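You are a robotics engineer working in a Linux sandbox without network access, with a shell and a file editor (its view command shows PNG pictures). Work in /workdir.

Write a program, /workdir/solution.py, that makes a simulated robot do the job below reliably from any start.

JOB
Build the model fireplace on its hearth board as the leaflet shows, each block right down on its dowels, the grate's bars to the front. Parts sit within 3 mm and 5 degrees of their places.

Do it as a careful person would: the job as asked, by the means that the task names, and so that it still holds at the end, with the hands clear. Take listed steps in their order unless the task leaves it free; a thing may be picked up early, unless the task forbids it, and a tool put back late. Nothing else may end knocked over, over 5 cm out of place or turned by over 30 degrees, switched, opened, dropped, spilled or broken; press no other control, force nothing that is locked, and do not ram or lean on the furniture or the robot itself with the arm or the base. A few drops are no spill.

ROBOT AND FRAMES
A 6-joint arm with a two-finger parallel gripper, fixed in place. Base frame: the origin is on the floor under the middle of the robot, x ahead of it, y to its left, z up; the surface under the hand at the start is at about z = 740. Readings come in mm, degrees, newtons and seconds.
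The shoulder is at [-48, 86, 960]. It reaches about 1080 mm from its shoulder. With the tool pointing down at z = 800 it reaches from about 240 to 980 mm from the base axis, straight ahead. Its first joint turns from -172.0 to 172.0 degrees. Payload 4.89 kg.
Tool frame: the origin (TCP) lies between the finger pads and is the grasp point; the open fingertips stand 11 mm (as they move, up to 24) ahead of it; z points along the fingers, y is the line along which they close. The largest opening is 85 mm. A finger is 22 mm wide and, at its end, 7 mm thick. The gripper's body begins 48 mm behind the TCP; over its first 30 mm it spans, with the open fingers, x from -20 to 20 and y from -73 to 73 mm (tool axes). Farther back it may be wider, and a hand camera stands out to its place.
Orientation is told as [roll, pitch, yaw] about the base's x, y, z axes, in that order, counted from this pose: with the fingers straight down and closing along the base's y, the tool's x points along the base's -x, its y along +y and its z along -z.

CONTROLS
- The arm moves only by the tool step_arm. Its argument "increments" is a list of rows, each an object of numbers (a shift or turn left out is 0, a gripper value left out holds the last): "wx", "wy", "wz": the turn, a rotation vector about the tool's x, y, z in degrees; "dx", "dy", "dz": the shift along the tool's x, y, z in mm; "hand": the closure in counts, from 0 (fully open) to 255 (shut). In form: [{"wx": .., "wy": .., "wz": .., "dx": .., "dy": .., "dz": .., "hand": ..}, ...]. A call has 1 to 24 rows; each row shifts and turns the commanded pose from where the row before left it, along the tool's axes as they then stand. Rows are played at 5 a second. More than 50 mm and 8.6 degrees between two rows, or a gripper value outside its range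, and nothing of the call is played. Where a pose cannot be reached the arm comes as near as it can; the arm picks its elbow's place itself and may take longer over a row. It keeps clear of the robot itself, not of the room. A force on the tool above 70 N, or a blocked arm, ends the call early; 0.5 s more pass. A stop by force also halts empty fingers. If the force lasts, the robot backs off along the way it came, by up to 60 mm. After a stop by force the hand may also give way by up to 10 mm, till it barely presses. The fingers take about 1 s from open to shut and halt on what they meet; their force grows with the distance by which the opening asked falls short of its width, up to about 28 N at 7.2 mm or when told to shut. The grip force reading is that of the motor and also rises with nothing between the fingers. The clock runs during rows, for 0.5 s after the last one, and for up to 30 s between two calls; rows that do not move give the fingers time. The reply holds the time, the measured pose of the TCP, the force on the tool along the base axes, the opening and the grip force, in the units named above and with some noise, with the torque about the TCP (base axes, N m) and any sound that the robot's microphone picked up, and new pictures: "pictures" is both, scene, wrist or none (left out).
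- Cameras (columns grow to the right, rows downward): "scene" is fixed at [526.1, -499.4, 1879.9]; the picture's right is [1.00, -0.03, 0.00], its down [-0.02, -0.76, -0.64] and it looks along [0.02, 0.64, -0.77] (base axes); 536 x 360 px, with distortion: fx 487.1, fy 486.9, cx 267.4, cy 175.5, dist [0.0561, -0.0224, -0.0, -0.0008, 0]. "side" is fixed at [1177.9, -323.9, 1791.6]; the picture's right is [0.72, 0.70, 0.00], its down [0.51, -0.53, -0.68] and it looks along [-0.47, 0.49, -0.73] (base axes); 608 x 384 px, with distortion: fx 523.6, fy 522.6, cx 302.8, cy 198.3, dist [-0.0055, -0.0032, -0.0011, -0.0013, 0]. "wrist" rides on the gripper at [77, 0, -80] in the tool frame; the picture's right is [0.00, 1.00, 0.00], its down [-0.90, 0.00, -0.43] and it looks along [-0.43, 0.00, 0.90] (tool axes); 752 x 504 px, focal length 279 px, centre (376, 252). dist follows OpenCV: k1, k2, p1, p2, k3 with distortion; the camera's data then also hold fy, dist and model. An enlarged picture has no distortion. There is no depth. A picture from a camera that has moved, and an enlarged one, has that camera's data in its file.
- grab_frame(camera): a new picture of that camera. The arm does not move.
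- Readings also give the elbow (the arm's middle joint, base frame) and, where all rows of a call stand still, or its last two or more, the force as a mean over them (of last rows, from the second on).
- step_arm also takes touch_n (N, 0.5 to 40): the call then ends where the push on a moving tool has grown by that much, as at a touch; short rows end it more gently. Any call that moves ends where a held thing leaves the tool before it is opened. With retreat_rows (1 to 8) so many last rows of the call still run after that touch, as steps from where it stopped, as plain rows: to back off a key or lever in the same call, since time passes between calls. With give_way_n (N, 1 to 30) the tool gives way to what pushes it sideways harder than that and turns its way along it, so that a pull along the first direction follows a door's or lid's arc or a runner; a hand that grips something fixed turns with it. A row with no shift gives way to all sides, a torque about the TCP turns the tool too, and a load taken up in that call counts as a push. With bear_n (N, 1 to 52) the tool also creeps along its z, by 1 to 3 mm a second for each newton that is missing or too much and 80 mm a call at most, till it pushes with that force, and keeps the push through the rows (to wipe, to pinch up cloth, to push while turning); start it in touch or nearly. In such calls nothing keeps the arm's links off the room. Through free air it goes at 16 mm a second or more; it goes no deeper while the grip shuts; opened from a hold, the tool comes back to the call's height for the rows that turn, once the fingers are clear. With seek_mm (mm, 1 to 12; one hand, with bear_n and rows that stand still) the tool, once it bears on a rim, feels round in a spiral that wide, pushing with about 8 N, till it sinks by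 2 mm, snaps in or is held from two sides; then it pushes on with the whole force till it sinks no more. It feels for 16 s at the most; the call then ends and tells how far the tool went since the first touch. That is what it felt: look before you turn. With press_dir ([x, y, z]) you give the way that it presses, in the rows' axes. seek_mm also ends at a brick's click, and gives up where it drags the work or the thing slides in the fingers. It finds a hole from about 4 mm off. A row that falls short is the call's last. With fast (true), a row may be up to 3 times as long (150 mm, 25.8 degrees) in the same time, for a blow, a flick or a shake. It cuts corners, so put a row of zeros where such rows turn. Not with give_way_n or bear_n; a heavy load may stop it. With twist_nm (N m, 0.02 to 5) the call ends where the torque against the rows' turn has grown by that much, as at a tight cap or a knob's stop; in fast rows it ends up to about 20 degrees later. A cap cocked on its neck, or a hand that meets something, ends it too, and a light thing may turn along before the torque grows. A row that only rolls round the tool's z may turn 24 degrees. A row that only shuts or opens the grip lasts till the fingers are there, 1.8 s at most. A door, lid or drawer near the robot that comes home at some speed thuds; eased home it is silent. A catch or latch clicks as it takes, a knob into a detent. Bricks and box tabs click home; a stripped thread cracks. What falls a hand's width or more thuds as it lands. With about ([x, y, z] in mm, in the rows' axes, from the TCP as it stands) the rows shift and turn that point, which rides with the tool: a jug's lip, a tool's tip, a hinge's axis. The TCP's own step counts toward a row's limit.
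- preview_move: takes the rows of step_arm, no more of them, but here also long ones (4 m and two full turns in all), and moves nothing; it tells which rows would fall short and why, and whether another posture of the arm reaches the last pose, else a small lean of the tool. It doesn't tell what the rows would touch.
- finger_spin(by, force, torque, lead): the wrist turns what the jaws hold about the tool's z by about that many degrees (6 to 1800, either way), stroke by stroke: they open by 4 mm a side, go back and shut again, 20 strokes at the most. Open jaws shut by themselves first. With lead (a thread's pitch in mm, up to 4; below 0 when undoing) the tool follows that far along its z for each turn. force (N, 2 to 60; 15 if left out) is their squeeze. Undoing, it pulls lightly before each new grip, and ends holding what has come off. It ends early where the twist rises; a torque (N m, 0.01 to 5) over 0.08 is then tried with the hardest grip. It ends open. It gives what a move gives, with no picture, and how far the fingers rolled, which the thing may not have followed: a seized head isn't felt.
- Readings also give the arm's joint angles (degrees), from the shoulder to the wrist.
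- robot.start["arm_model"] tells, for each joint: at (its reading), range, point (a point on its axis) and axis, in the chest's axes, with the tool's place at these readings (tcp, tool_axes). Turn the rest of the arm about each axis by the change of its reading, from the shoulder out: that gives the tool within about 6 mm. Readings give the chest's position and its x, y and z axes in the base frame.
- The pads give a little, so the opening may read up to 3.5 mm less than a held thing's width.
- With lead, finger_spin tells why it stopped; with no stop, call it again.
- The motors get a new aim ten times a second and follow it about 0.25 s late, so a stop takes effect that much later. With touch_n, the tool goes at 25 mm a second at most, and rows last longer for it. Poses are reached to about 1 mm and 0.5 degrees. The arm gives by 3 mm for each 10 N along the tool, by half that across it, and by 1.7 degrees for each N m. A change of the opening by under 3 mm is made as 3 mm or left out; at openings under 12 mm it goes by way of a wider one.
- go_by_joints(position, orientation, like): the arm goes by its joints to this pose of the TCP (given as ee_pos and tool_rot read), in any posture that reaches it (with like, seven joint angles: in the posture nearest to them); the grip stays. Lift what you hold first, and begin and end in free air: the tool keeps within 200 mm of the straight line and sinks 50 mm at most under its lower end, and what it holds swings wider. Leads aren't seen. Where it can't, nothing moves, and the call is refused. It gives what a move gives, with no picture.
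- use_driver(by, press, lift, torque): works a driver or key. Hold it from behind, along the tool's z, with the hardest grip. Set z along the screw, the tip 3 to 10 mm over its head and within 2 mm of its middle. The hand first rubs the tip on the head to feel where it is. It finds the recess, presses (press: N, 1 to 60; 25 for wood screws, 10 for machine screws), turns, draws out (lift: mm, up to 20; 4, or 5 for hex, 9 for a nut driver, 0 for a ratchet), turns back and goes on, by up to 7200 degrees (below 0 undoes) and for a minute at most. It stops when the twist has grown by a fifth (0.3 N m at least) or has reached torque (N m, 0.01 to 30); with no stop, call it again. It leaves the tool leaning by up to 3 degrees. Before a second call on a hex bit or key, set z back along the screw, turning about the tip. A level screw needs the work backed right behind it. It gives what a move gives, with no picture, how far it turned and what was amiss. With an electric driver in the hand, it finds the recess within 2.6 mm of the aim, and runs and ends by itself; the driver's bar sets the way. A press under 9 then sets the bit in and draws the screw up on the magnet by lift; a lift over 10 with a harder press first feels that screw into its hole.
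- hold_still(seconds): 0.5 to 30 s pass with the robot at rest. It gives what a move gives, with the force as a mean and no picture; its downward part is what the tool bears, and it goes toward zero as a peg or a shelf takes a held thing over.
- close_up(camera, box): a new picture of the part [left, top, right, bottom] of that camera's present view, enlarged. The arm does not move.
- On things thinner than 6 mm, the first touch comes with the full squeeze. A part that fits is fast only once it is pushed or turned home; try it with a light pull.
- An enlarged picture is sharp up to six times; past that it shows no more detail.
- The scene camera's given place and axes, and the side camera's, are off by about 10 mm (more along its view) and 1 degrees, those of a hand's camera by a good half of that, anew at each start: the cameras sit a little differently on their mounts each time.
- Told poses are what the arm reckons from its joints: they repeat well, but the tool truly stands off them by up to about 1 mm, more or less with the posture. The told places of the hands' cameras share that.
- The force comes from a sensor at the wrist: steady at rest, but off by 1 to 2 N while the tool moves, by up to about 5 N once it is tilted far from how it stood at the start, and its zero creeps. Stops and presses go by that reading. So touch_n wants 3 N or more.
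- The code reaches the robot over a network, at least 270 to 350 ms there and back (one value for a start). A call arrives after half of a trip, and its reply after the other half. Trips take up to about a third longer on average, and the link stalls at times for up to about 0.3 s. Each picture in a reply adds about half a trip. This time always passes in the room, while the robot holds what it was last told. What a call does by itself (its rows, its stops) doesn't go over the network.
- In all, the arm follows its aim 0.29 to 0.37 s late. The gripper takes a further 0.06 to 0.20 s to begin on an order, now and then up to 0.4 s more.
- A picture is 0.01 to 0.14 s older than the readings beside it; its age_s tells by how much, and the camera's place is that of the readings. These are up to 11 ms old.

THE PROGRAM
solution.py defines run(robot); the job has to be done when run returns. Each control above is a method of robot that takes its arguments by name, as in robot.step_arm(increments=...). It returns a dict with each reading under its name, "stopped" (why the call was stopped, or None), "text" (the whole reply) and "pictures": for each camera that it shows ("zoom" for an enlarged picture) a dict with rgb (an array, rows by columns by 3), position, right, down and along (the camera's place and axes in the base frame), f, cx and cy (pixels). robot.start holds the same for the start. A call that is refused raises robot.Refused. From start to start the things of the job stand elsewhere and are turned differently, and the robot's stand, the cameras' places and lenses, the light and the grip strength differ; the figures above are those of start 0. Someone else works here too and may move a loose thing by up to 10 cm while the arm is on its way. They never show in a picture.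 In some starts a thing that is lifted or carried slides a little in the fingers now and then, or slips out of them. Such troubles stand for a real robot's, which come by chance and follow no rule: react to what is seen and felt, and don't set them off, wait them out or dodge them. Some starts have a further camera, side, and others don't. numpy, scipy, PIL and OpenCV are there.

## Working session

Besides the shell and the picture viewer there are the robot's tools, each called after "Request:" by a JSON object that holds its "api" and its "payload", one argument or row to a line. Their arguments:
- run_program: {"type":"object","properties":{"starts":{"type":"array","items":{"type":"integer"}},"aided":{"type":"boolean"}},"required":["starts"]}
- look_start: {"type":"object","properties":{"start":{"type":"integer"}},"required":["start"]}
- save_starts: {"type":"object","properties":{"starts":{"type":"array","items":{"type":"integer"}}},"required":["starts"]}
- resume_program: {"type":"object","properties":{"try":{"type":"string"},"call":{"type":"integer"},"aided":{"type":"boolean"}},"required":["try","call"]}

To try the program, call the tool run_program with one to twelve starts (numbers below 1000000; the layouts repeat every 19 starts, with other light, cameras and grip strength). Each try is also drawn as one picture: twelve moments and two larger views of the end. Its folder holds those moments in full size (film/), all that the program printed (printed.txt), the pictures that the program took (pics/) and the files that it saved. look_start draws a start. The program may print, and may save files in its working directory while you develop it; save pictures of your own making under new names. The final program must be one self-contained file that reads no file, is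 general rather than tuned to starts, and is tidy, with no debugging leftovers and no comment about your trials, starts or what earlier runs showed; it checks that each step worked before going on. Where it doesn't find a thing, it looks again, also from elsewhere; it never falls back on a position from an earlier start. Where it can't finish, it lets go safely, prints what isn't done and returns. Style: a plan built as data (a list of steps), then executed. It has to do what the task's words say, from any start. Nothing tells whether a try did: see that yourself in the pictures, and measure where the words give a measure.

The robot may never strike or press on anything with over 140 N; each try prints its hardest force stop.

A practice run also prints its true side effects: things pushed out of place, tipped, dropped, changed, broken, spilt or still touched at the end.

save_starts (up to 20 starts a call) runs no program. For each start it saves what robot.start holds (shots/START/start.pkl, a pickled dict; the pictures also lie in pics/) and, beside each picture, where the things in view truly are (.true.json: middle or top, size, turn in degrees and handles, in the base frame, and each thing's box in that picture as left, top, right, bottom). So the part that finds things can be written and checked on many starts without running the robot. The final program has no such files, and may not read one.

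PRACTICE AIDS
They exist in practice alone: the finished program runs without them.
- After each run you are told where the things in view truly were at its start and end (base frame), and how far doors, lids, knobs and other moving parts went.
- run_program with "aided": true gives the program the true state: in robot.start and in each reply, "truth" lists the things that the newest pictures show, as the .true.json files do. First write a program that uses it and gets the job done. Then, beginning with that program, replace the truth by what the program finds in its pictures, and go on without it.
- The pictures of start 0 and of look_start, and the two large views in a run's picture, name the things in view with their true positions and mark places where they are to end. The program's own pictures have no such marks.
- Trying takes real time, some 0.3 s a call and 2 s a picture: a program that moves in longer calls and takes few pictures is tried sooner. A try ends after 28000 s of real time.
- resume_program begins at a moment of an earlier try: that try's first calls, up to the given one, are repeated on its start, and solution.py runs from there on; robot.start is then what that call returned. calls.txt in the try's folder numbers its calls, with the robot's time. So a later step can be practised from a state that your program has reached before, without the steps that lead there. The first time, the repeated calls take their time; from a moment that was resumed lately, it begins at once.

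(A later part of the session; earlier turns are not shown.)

```bash
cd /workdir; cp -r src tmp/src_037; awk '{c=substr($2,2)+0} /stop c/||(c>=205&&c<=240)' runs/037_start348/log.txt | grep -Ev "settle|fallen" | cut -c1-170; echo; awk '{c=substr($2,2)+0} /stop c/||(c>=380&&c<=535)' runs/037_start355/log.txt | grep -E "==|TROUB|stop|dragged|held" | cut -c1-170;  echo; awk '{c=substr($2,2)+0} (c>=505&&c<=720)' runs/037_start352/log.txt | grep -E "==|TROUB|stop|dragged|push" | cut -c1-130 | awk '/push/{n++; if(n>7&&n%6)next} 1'
```

```text
 66 c205 stand      1.00 [0.3] 
 67 c208 placed     0.85 [-0.8, -0.1, 0.0, 0.0, 0.0, 0.3, 20.0] true-est(tool) [1.3, 0.0, -0.0] yaw -0 tilt 0
 68 c208 == chimney breast 1.00 [-90.0, -0.0, 0.0, 0.0, 0.0, 71.3, 43.0, 51.3, 0.0, 0.0, 10.0] 
 69 c211 lookout    0.00 [] 
 70 c214 pre        0.93 [0.1, 0.1, 0.0, 0.0, 0.0, 0.1, 20.0] true-est(tool) [-0.6, -0.2, -0.5] yaw 0 tilt 0
 71 c217 grip       -0.10 [-0.5, 0.1, 0.2, 0.0, 0.0, -0.2] 
 72 c218 gripped    0.00 [] true-est(tool) [-0.6, -0.1, -0.4] yaw 0 tilt 0
    stop c220: stopped in row 11: the held thing left the tool; the commanded pose is now the measured one [220. -20.  43.]
 73 c220 TROUBLE stopped in row 11: the held thing left the tool; the commanded pose is now the measured one 0.00 [] 
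 74 c238 survey     8.00 [9.4, 5.7, 8.5, 7.4, 7.3, 8.2, 7.3, 7.0, 7.9, 6.9] 

148 c385 dragged    0.00 [131.9, -176.8, 0.0, 0.1, 1.2, 0.4] true-est(tool) [-14.7, 183.2, 10.2] yaw -9 tilt 57
152 c403 == wall panel 0.00 [137.2, 47.0, -38.8, 53.3, -27.3, 51.5, 57.1, 30.0, -0.1, -8.5, 5.3] 
155 c413 dragged    8.00 [132.8, -123.8, -18.5, -3.2, 3.0, 7.7] true-est(tool) [-58.3, 167.9, -17.1] yaw 3 tilt 70
162 c438 == wall panel 0.00 [176.3, -30.4, -85.3, 50.9, -30.8, 40.5, 77.4, 30.0, -1.1, -9.9, 0.7] 
165 c450 dragged    8.00 [111.3, -142.4, -4.0, -2.3, 3.1, 7.3] true-est(tool) [-111.5, -72.3, -5.5] yaw 2 tilt 90
171 c478 == wall panel 0.00 [-171.5, -0.0, 90.0, 62.7, 13.8, 38.8, 119.6, 28.9, -1.5, 9.9, -0.0] 
176 c492 held       0.92 [0.0, 0.0, 0.0, 0.0, 0.0, 0.0] true-est(tool) [0.1, -0.1, 0.8] yaw -0 tilt 90
180 c498 == wall panel 0.00 [151.0, -0.0, 90.0, 22.7, 12.6, 38.8, 28.8, 76.3, 0.0, 10.0, 0.0] 
185 c511 held       0.87 [0.0, 0.0, 0.0, 0.0, 0.0, 0.0] true-est(tool) [-0.1, -0.3, 0.7] yaw -66 tilt 90
188 c516 == wall panel 0.00 [0.0, -61.0, 0.0, 66.0, -0.0, 42.5, 43.3, 73.4, 10.0, -0.0, 0.0] 
193 c529 held       0.79 [0.0, 0.0, 0.0, 0.0, 0.0, 0.0] true-est(tool) [-3.4, -0.2, 1.7] yaw 0 tilt 180
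194 c530 TROUBLE stopped in row 13: the force on the tool changed by as much as was asked; the commanded pose now lies on the row's line, as far along as the tool got 0.0
    stop c533: stopped in row 7: the held thing left the tool; the commanded pose is now the measured one [ 354. -161.   23.]
195 c533 TROUBLE stopped in row 7: the held thing left the tool; the commanded pose is now the measured one 0.00 [] 

174 c513 == wall panel 1.00 [0.0, -0.0, 0.0, -48.0, 0.0, 75.7, 43.0, 113.5, 0.0, 0.0, 10.0] 
    stop c524: stopped in row 8: the held thing left the tool; the commanded pose is now the measured one [454. -94.  44.]
179 c524 TROUBLE stopped in row 8: the held thing left the tool; the commanded pose is now the measured one 0.00 [] 
183 c555 == wall panel 0.00 [-0.0, 29.0, 180.0, -4.3, 0.0, -0.5, 43.0, 108.4, 0.0, 0.0, -10.0] 
193 c576 == wall panel 0.00 [0.0, -61.0, 0.0, 66.0, 0.0, 42.5, 43.3, 73.4, 10.0, -0.0, 0.0] 
205 c598 == wall panel 1.00 [0.0, -0.0, 0.0, -48.0, 0.0, 75.7, 43.0, 113.5, 0.0, 0.0, 10.0] 
216 c618 push       3.00 [75.9, 0.0, 1.6, 76.3] 
224 c627 push       3.00 [5.5, 0.0, 0.2, 5.6] 
225 c628 push       12.00 [5.3, 0.0, 0.2, 5.4] 
226 c629 push       20.00 [5.4, 0.0, 0.2, 5.5] 
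232 c637 push       3.00 [5.5, 0.0, 1.2, 5.5] 
233 c638 push       12.00 [5.3, 0.0, 1.2, 5.3] 
234 c639 push       20.00 [5.3, 0.0, 1.2, 5.5] 
242 c651 push       12.00 [5.5, 0.0, 2.2, 5.7] 
244 c653 TROUBLE the wall panel does not go down into its place 0.00 [] 
    stop c658: stopped in row 7: the held thing left the tool; the commanded pose is now the measured one [ 43. 102.  71.]
246 c658 TROUBLE stopped in row 7: the held thing left the tool; the commanded pose is now the measured one 0.00 [] 
250 c681 == wall panel 1.00 [0.0, -0.0, 0.0, -48.0, -0.0, 75.7, 43.0, 113.5, 0.0, 0.0, 10.0] 
```

```bash
cd /workdir && cat build.sh && ./build.sh && wc solution.py && ls src tmp | head -150
```

```text
#!/bin/sh
# with a dev file: keep the note lines; without: the final program
if [ -n "$1" ]; then cat src/[0-9]*.py "$@" > solution.py
else cat src/[0-9]*.py | grep -Ev '^\s*note(_sure)?\(' > solution.py; fi
python3 -m py_compile solution.py
  2331  13543 112676 solution.py
src:
00_head.py
10_geom.py
20_parts.py
30_arm.py
40_vision.py
45_search.py
50_room.py
60_scout.py
70_build.py

tmp:
R.pkl
_all.py
a.png
a.txt
a2.png
b.png
b.txt
ba.py
ba2.py
base.py
br.pkl
cams.pkl
col.py
collect.py
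dev.py
e1.py
e10.py
e11.py
e12.py
e13.py
e14.py
e15.py
e16.py
e17.py
e18.py
e19.py
e2.py
e20.py
e21.py
e22.py
e3.py
e4.py
e5.py
e6.py
e7.py
e8.py
e9.py
ed.py
exp_wall.py
final_030.py
h1.py
h_awk.py
h_awk2.py
h_drop.py
h_drop2.py
h_exp1.py
h_fine.py
h_panel.py
h_tumble.py
held.pkl
hooks.py
hull0.py
lay.png
lay.py
m0.png
m1.png
m2.png
mc0.txt
mc1.txt
mk.py
mkres.py
mos.py
o.png
o2.png
ov.py
panel1.png
panel10.png
panel11.png
panel12.png
panel2.png
panel3.png
panel4.png
panel5.png
panel6.png
panel7.png
panel8.png
panel9.png
plan0.png
plan1.png
plan10.png
plan11.png
plan17.png
plan2.png
plan3.png
plan4.png
plan5.png
plan6.png
plan7.png
plan9.png
res.py
rooms.py
s1.py
s2.py
s3.py
s4.py
s5.py
s6.py
s7.py
src_037
src_ctx10
src_ctx5
src_ctx6
src_ctx7
src_ctx8
src_ctx9
sum.py
t1.py
t10.py
t11.py
t12.py
t13.py
t14.py
t15.py
t16.py
t17.py
t18.py
t19.py
t2.py
t20.py
t21.py
t22.py
t23.py
t24.py
t25.py
t26.py
t27.py
t28.py
t29.py
t3.py
t30.py
t31.py
t32.py
t33.py
t34.py
t35.py
t36.py
t37.py
t38.py
```

```bash
cd /workdir && cat src/70_build.py
```

```text
# ---------------------------------------------------------------- building

GIVE = 0.3
SEATED, STANDS = 1.2, 3.5
GENTLE = 12
IN_PLACE, ALIGNED = 2.0, 3.5
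TRIES = 20


@dataclass
class Load:
    """A part in the fingers: its pose in the tool's frame when it was gripped, and now."""

    kind: Kind
    grasp: Grasp
    gripped: np.ndarray
    imprint: Imprint = None
    tried: list = field(default_factory=list)

    def __post_init__(self):
        self.held = self.gripped

    def tool(self, at):
        """The tool's pose that holds the part at a pose."""
        return at @ inverse(self.held)

    def turn_over(self):
        """Count the part as being the other way up in the fingers."""
        flip = pose(z=self.kind.size[2], rx=180)
        self.gripped, self.held, self.grasp.tool = self.gripped @ flip, self.held @ flip, flip @ self.grasp.tool


class Builder(Scout):
    """Carries out the steps of a plan, and checks each."""

    def __init__(self, robot, plan):
        super().__init__(robot)
        self.plan, self.load, self.tumbled = plan, None, set()

    @property
    def left(self):
        return [step for step in self.plan if step not in self.done]

    def record(self, steps):
        self.done = steps
        self.room.hearth = Thing(hearth_with(steps), self.room.hearth.pose)

    def places(self, step):
        """A step's place, at each of the turns that leave its part alike."""
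        return [self.room.hearth.pose @ pose(*step.place, rz=turn) for turn in step.kind.turns]

    def in_hand(self):
        return Thing(self.load.kind, self.arm.at @ self.load.held)

    def shape(self):
        """The hand, with the part that it holds."""
        return Boxes.joined([super().shape()] + ([hanging(self.load.kind, self.load.held)] if self.load else []))

    def choose(self, step):
        """The next move towards a step, and whether it ends in the step's place."""
        room = self.room
        parts = [part for part in room.loose if part.kind is step.kind]
        if len(parts) < sum(other.kind is step.kind for other in self.left):
            raise Trouble(f"a {step.kind.name} is not in sight")
        strays = [part for part in room.loose if room.on_hearth(part)]
        if len(strays) == 1 and strays[0] in parts:
            parts, strays = strays, []
        self.handled = next((part for part in strays + parts if not part.upright), None)
        self.tumbled |= {part.kind for part in room.loose if not part.upright}
        places = [(0.0, place) for place in self.places(step)]
        beside = (other for other, part in itertools.product(room.loose, parts) if other is not part
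                  and other.boxes.gap(part.boxes, 60) < 50 and plan_aside(room.changed(other), part, places))
        for planner, some in [(plan_aside, strays), (plan_next, parts), (plan_shift, parts), (plan_aside, beside),
                              (plan_push, parts), (plan_drag, strays), (plan_drag, parts)]:
            moves = [move for move in (planner(room, part, places) for part in some) if move]
            if moves:
                move = min(moves, key=lambda m: m.cost)
                return move, any(move.target is place for _, place in places)
        raise Trouble(f"the {step.name} can't be reached")

    def sight(self, views, part):
        """A part as some views show it, perhaps facing another way, and how sure that is."""
        others = self.room.things(part)
        turns = (0, 90, 180, 270) if part.kind.turns == (0,) and part.upright else (0,)
        fits = [fit(views, Thing(part.kind, part.pose @ pose(rz=turn)), others) for turn in turns]
        scores = [sure + part.lead * (turn == 0) + sum(shading(view, way, others) / len(views) for view in views)
                  for (way, sure), turn in zip(fits, turns)]
        seen, sure = fits[np.argmax(scores)]
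        seen.lead = min(np.diff(sorted([0] + scores))[-1], 0.2)
        note("pre" if part in self.room.loose else "placed", views, seen, sure, [*numbers(inverse(part.pose) @ seen.pose), 100 * seen.lead])
        if part.kind.round and part.upright:
            seen.pose = moved(part.pose, seen.middle - part.middle)
        reversible = any(rest[2, 2] < -0.99 for rest in part.kind.rests)
        if part.kind in self.tumbled and reversible and abs(part.pose[2, 2]) > 0.99:
            over = [Thing(part.kind, seen.pose @ flip) for flip in part.kind.flips if flip[2, 2] < -0.9]
            seen = right_way_up(views, [seen] + over, others)
        return seen, sure

    def aim_at(self, move):
        """Look at a part from just above. Returns whether it faces the way that the move was planned for."""
        part, grasp, planned = move.part, move.grasp, move.part.pose
        self.look_out(grasp.taking(part))
        self.arm.set_width(grasp.width + grasp.play)
        self.travel(raised(grasp.taking(part), move.lift))
        seen, sure = self.sight([self.look(part.points)], part)
        if sure < (SURE if part.upright else GLIMPSE):
            raise Trouble(f"the {part.kind.name} is no longer where it was")
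        part.pose, part.lead = seen.pose, seen.lead
        return apart(planned, part.pose)[1] < 45

    def reach_down(self, move, short):
        """Lower the fingers to a part, or so far short of it."""
        self.handled, at = move.part, move.grasp.taking(move.part)
        self.arm.go(raised(at, move.lift))
        if self.arm.lower(move.lift - short, step=5):
            self.room.barred.append(at)
            raise Trouble(f"the fingers met something on their way to the {move.part.kind.name}")

    def slide(self, move):
        """Push a part along with the fingertips, or draw it along under them, and find it again."""
        arm, options = self.arm, dict(touch_n=15)
        self.reach_down(move, 12 if move.press else 0)
        self.room.barred.append(move.grasp.taking(move.part))
        if move.press:
            options = dict(bear_n=move.press, press_dir=(-arm.aim[2, :3]).tolist())
            if not arm.lower(24):
                raise Trouble(f"the fingertips do not meet the {move.part.kind.name}")
        arm.play(arm.line(moved(arm.aim, move.grasp.stroke(move.part, move.target) * [1, 1, 0]), 3), **options)
        note("dragged", self.look(), Thing(move.part.kind, move.target), move.press, [*move.grasp.stroke(move.part, move.target), *arm.reading["force"]])
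        self.handled, arm.aim = Thing(move.part.kind, move.target), arm.at
        arm.go(raised(arm.aim, move.drop), 15)
        self.take_stock([step.kind for step in self.left])

    def take(self, move):
        """Grip a part and lift it."""
        arm, room, part, grasp = self.arm, self.room, move.part, move.grasp
        self.reach_down(move, 0)
        error = numbers(inverse(arm.at) @ grasp.taking(part))
        arm.set_width(0)
        note("grip", None, None, arm.width - grasp.width, error)
        if abs(arm.width - grasp.width) > 4:
            raise Trouble(f"the {part.kind.name} is not in the fingers")
        room.loose.remove(part)
        self.load = Load(part.kind, grasp, pose(error[0], 0, error[2], ry=error[4]) @ inverse(grasp.tool))
        view = self.look(self.in_hand().points)
        note("gripped", view, self.in_hand())
        self.load.imprint = Imprint(view, self.in_hand())
        arm.go(raised(arm.aim, move.lift), 15)

    def track(self, hidden=False):
        """Check that the part is still in the fingers and, unless it is hidden, see how it has slid."""
        load = self.load
        if abs(self.arm.width - load.grasp.width) > 4:
            raise Trouble(f"the {load.kind.name} has left the fingers")
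        if hidden:
            return
        view = self.look(apply(self.arm.at @ load.gripped, load.kind.points))
        slide, sure = load.imprint.slide(view)
        load.held = slide @ load.gripped
        note("held", view, self.in_hand(), sure, numbers(pose(z=-12) @ slide @ pose(z=12)))

    def carry(self, target, height):
        load = self.load
        self.arm.follow(self.room.carry(self.arm.aim, raised(load.tool(target), height),
                                        load.grasp.hand(), hanging(load.kind, load.held)))
        self.track()

    def sight_hearth(self, move):
        """Measure again where the hearth stands, past the part in the fingers; from aside if that hides it."""
        room, load = self.room, self.load
        for aside in (0, 40, 80):
            at = moved(raised(load.tool(move.target), move.drop), -aside * room.table.pose[:3, 1])
            if aside and self.visit([at]):
                self.track()
            view = self.look(room.hearth.points)
            others = room.things(room.hearth) + [self.in_hand()]
            hearth, sure = max((fit([view], room.hearth, others, (*first, 3, 1.5, 0.8)) for first in ([], [6])),
                               key=lambda f: f[1])
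            note("hearth", view, hearth, sure, numbers(inverse(room.hearth.pose) @ hearth.pose))
            if sure > GLIMPSE:
                room.hearth = hearth
                return
        raise Trouble("the hearth board is no longer where it was")

    def over(self, target, which=np.mean):
        """How far the corners of the part in the fingers are over a pose."""
        body = corners(self.load.kind.body)
        return which((apply(self.in_hand().pose, body) - apply(target, body))[:, 2])

    def hold_at(self, target):
        self.arm.settle(self.load.tool(target), self.load.held[:3, 3])

    def thread(self, target, gate):
        """Feel a part past a gate, and push it on once it is past. Returns the place as felt."""
        arm = self.arm
        for offset in gate.offsets:
            tried = moved(target, self.room.hearth.pose[:3, :2] @ offset)
            self.hold_at(raised(tried, gate.level + 2))
            arm.lower(7, 3, step=0.3)
            note("push", None, None, 3, [self.over(target), *offset, self.over(target, max)])
            for force in gate.forces:
                depth = self.over(target)
                if depth > SEATED and (force <= GENTLE or self.over(target, max) < gate.level - 0.5):
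                    arm.lower(depth + 3 + GIVE * force, force)
                    note("push", None, None, force, [self.over(target), *offset, self.over(target, max)])
            self.track(gate.hidden)
            if self.over(target) < -3:
                raise Trouble(f"there is nothing under the {self.load.kind.name}")
            if self.over(target, max) < gate.level - 2.5:
                return moved(tried, -self.room.hearth.pose[:3, 1] * offset[1])
            arm.go(raised(arm.aim, gate.level + 5 - self.over(target, min)), 5)
        raise Trouble(f"the {self.load.kind.name} does not go down into its place")

    def set_down(self, target):
        """Lower the part till it stands. Returns how far it then is over the pose."""
        self.hold_at(raised(target, DOWEL + 3))
        if not self.arm.lower(DOWEL + 12):
            raise Trouble(f"there is nothing under the {self.load.kind.name}")
        note("stand", None, None, 1, [self.over(target)])
        return self.over(target)

    def let_go(self, height):
        self.arm.set_width(self.load.grasp.width + RELEASE_PLAY)
        self.handled, self.load = self.in_hand(), None
        self.arm.go(raised(self.arm.aim, height), 15)

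    def press(self, step, target):
        """Press a block home with the shut fingers, and feel that it is right down."""
        arm, room = self.arm, self.room
        arm.set_width(0)
        spots = [apply(target, [x, y, step.kind.size[2] + tip_length(0)]) for x, y in step.press]
        yaws = sorted(heading(target[:, 0]) + np.arange(0, 360, 90),
                      key=lambda yaw: abs(wrapped(yaw - tool_angles(arm.aim)[0])))
        for force in (20, 40):
            heights = []
            for spot in spots:
                free = [at for at in (tool_pose(spot, yaw) for yaw in yaws)
                        if room.is_free(raised(at, 3), self.hand().boxes, room.obstacles(), 2)]
                if not free:
                    raise Trouble(f"there is no room to press the {step.name}")
                self.travel(raised(free[0], 24))
                arm.lower(12, step=4) or arm.lower(15 + GIVE * force, force)
                heights.append(arm.at[2, 3] - spot[2])
                arm.go(raised(free[0], 24))
            note("press", None, None, force, heights)
            if -2 * SEATED < min(heights) and max(heights) < SEATED:
                return
        raise Trouble(f"the {step.name} is not right down")

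    def confirm(self, step, part, views):
        """See how a part stands at its place; one on dowels can only stand right."""
        self.handled = part
        seen, sure = self.sight(views, part)
        if sure < FAINT:
            raise Trouble(f"the {step.name} is not to be seen in its place")
        self.room.loose.append(part if step.gates else seen)

    def complete(self, step):
        """If a part stands in a step's place, press it home and count the step as done. Returns whether it is."""
        room = self.room
        for part, place in itertools.product(room.loose, self.places(step)):
            shift, turn = apart(place, part.pose)
            if part.kind is step.kind and shift < IN_PLACE and turn < (20 if part.kind.round else ALIGNED):
                self.handled, part.pose = part, place
                if step.press:
                    self.press(step, place)
                room.loose.remove(part)
                self.handled = None
                self.record(self.done + [step])
                return True
        return False

    def review(self):
        """After a mishap at the hearth: see that the parts without dowels are in place, if they can be got at."""
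        room, views = self.room, []
        if not self.handled or self.handled.boxes.grown(40).lifts(room.hearth.boxes).max() == -np.inf:
            return
        for step in [step for step in self.done if not step.gates]:
            done, part = self.done, Thing(step.kind, self.places(step)[0], lead=0.1)
            self.record([other for other in done if other is not step])
            if plan_move(room, part, [(0.0, part.pose)]):
                views = views or self.inspect(raised(room.hearth.pose, SLAB_TOP)[:3, 3])
                self.confirm(step, part, views)
                self.complete(step)
            else:
                self.record(done)

    def relocate(self, target, height):
        """Put the part down on the table. If it meets it early, by as much as its dowels, it is upside down."""
        load = self.load
        load.tried.append(target)
        self.carry(target, height)
        early = self.set_down(target)
        if early < STANDS * len(load.tried):
            self.let_go(height)
            self.handled.pose = target
            self.room.loose.append(self.handled)
            return
        if self.in_hand().upright and abs(early + load.kind.size[2] - load.kind.points[:, 2].max()) < STANDS:
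            load.turn_over()
        self.put_away()

    def put_away(self):
        """Lay the part on the table as it hangs, or else on another side, at a spot not tried before."""
        room, load, part = self.room, self.load, self.in_hand()
        self.rise(hanging(load.kind, load.held))
        for rest in sorted(lying(part.kind, part.pose), key=lambda rest: 0.1 < abs(rest[2, 2]) < 0.99):
            for _, target in spots(room, part, [rest]):
                way = all(apart(target, other)[0] > 60 for other in load.tried) and approach(
                    room, Thing(part.kind, target), target @ load.grasp.tool, load.grasp, RELEASE_PLAY)
                if way:
                    return self.relocate(target, way[1])
        raise Trouble(f"there is no room to put the {load.kind.name} down")

    def install(self, step, move):
        """Put a part into its place on the hearth."""
        room = self.room
        place = inverse(room.hearth.pose) @ move.target
        self.carry(move.target, move.drop)
        self.sight_hearth(move)
        target = felt = room.hearth.pose @ place
        self.travel(raised(self.load.tool(target), move.drop))
        for gate in step.gates:
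            felt = self.thread(felt, gate)
        if not step.gates and self.set_down(target) > STANDS:
            raise Trouble(f"the {step.name} does not come to stand")
        self.let_go(move.drop)
        part = Thing(step.kind, target, lead=0.1)
        self.confirm(step, part, [self.look(part.points)])

    def advance(self, step):
        """One move towards a step: into its place, or to where it can be taken better."""
        move, final = self.choose(step)
        note("== " + step.name, None, None, final, np.r_[tool_angles(move.grasp.tool), move.grasp.tool[:3, 3], move.lift, move.drop, 10 * move.part.pose[2, :3]])
        if not self.aim_at(move):
            return
        if not move.grasp.width:
            self.slide(move)
        elif final:
            self.take(move)
            self.install(step, move)
        else:
            self.take(move)
            self.relocate(move.target, move.drop)
        self.handled = None

    def rise(self, shape):
        """Go straight up till a shape in the tool's frame is clear, or as far as the arm reaches."""
        arm, height = self.arm, self.room.hover(self.arm.aim, shape)
        path = (raised(arm.aim, h + 10) for h in np.arange(0, 20 if height is None else height, 10))
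        arm.follow(list(itertools.takewhile(lambda t: arm.kinematics.reaches(t, TO_PASS), path)))

    def leave_here(self):
        """Lower what is in the fingers till it meets something, and open them."""
        arm = self.arm
        arm.lower(arm.aim[2, 3] - TABLE_TOP, step=3)
        arm.set_width(arm.width + GRIP_PLAY)
        self.handled, self.load = self.in_hand(), None

    def free_hand(self):
        """After a setback: put down what is still held, and rise clear."""
        arm = self.arm
        if self.load:
            self.handled = self.in_hand()
            slipped = "left the tool" in (arm.reading["stopped"] or "")
            arm.set_width(0)
            if not slipped and abs(arm.width - self.load.grasp.width) < 4:
                self.put_away()
            elif arm.width > 5:
                self.leave_here()
        self.load = None
        if self.room.hearth:
            self.rise(self.hand().boxes)

    def build(self):
        """Work through the plan move by move, taking stock afresh after each setback. Returns the last one."""
        setback, unsure, tries = "none", True, Counter()
        while self.left and tries[self.left[0]] < TRIES:
            tries[self.left[0]] += 1
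            try:
                if unsure:
                    self.free_hand()
                    self.take_stock([step.kind for step in self.left])
                    self.review()
                    unsure = False
                if not self.complete(self.left[0]):
                    self.advance(self.left[0])
            except Trouble as trouble:
                setback, unsure = trouble, True
                note("TROUBLE " + str(trouble))
        return setback

    def withdraw(self):
        """End with the hand empty and well clear of the model."""
        room = self.room
        with contextlib.suppress(Trouble):
            self.free_hand()
        with contextlib.suppress(Trouble):
            if self.load:
                self.leave_here()
                self.free_hand()
            if room.hearth:
                self.visit(self.facing(raised(room.hearth.pose, 150)[:3, 3], 0, 45, distance=260))
                note("end", self.look(), room.hearth)


def run(robot):
    builder = Builder(robot, PLAN)
    setback = builder.build()
    builder.withdraw()
    if builder.left:
        print(f"Not done: {', '.join(step.name for step in builder.left)}. Last setback: {setback}.")
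    else:
        print("The fireplace is built.")
```

```bash
cd /workdir && cp solution.py tmp/final_038.py
grep -n "note" solution.py | head; awk 'length>120' solution.py | wc -l
```

```text
0
```

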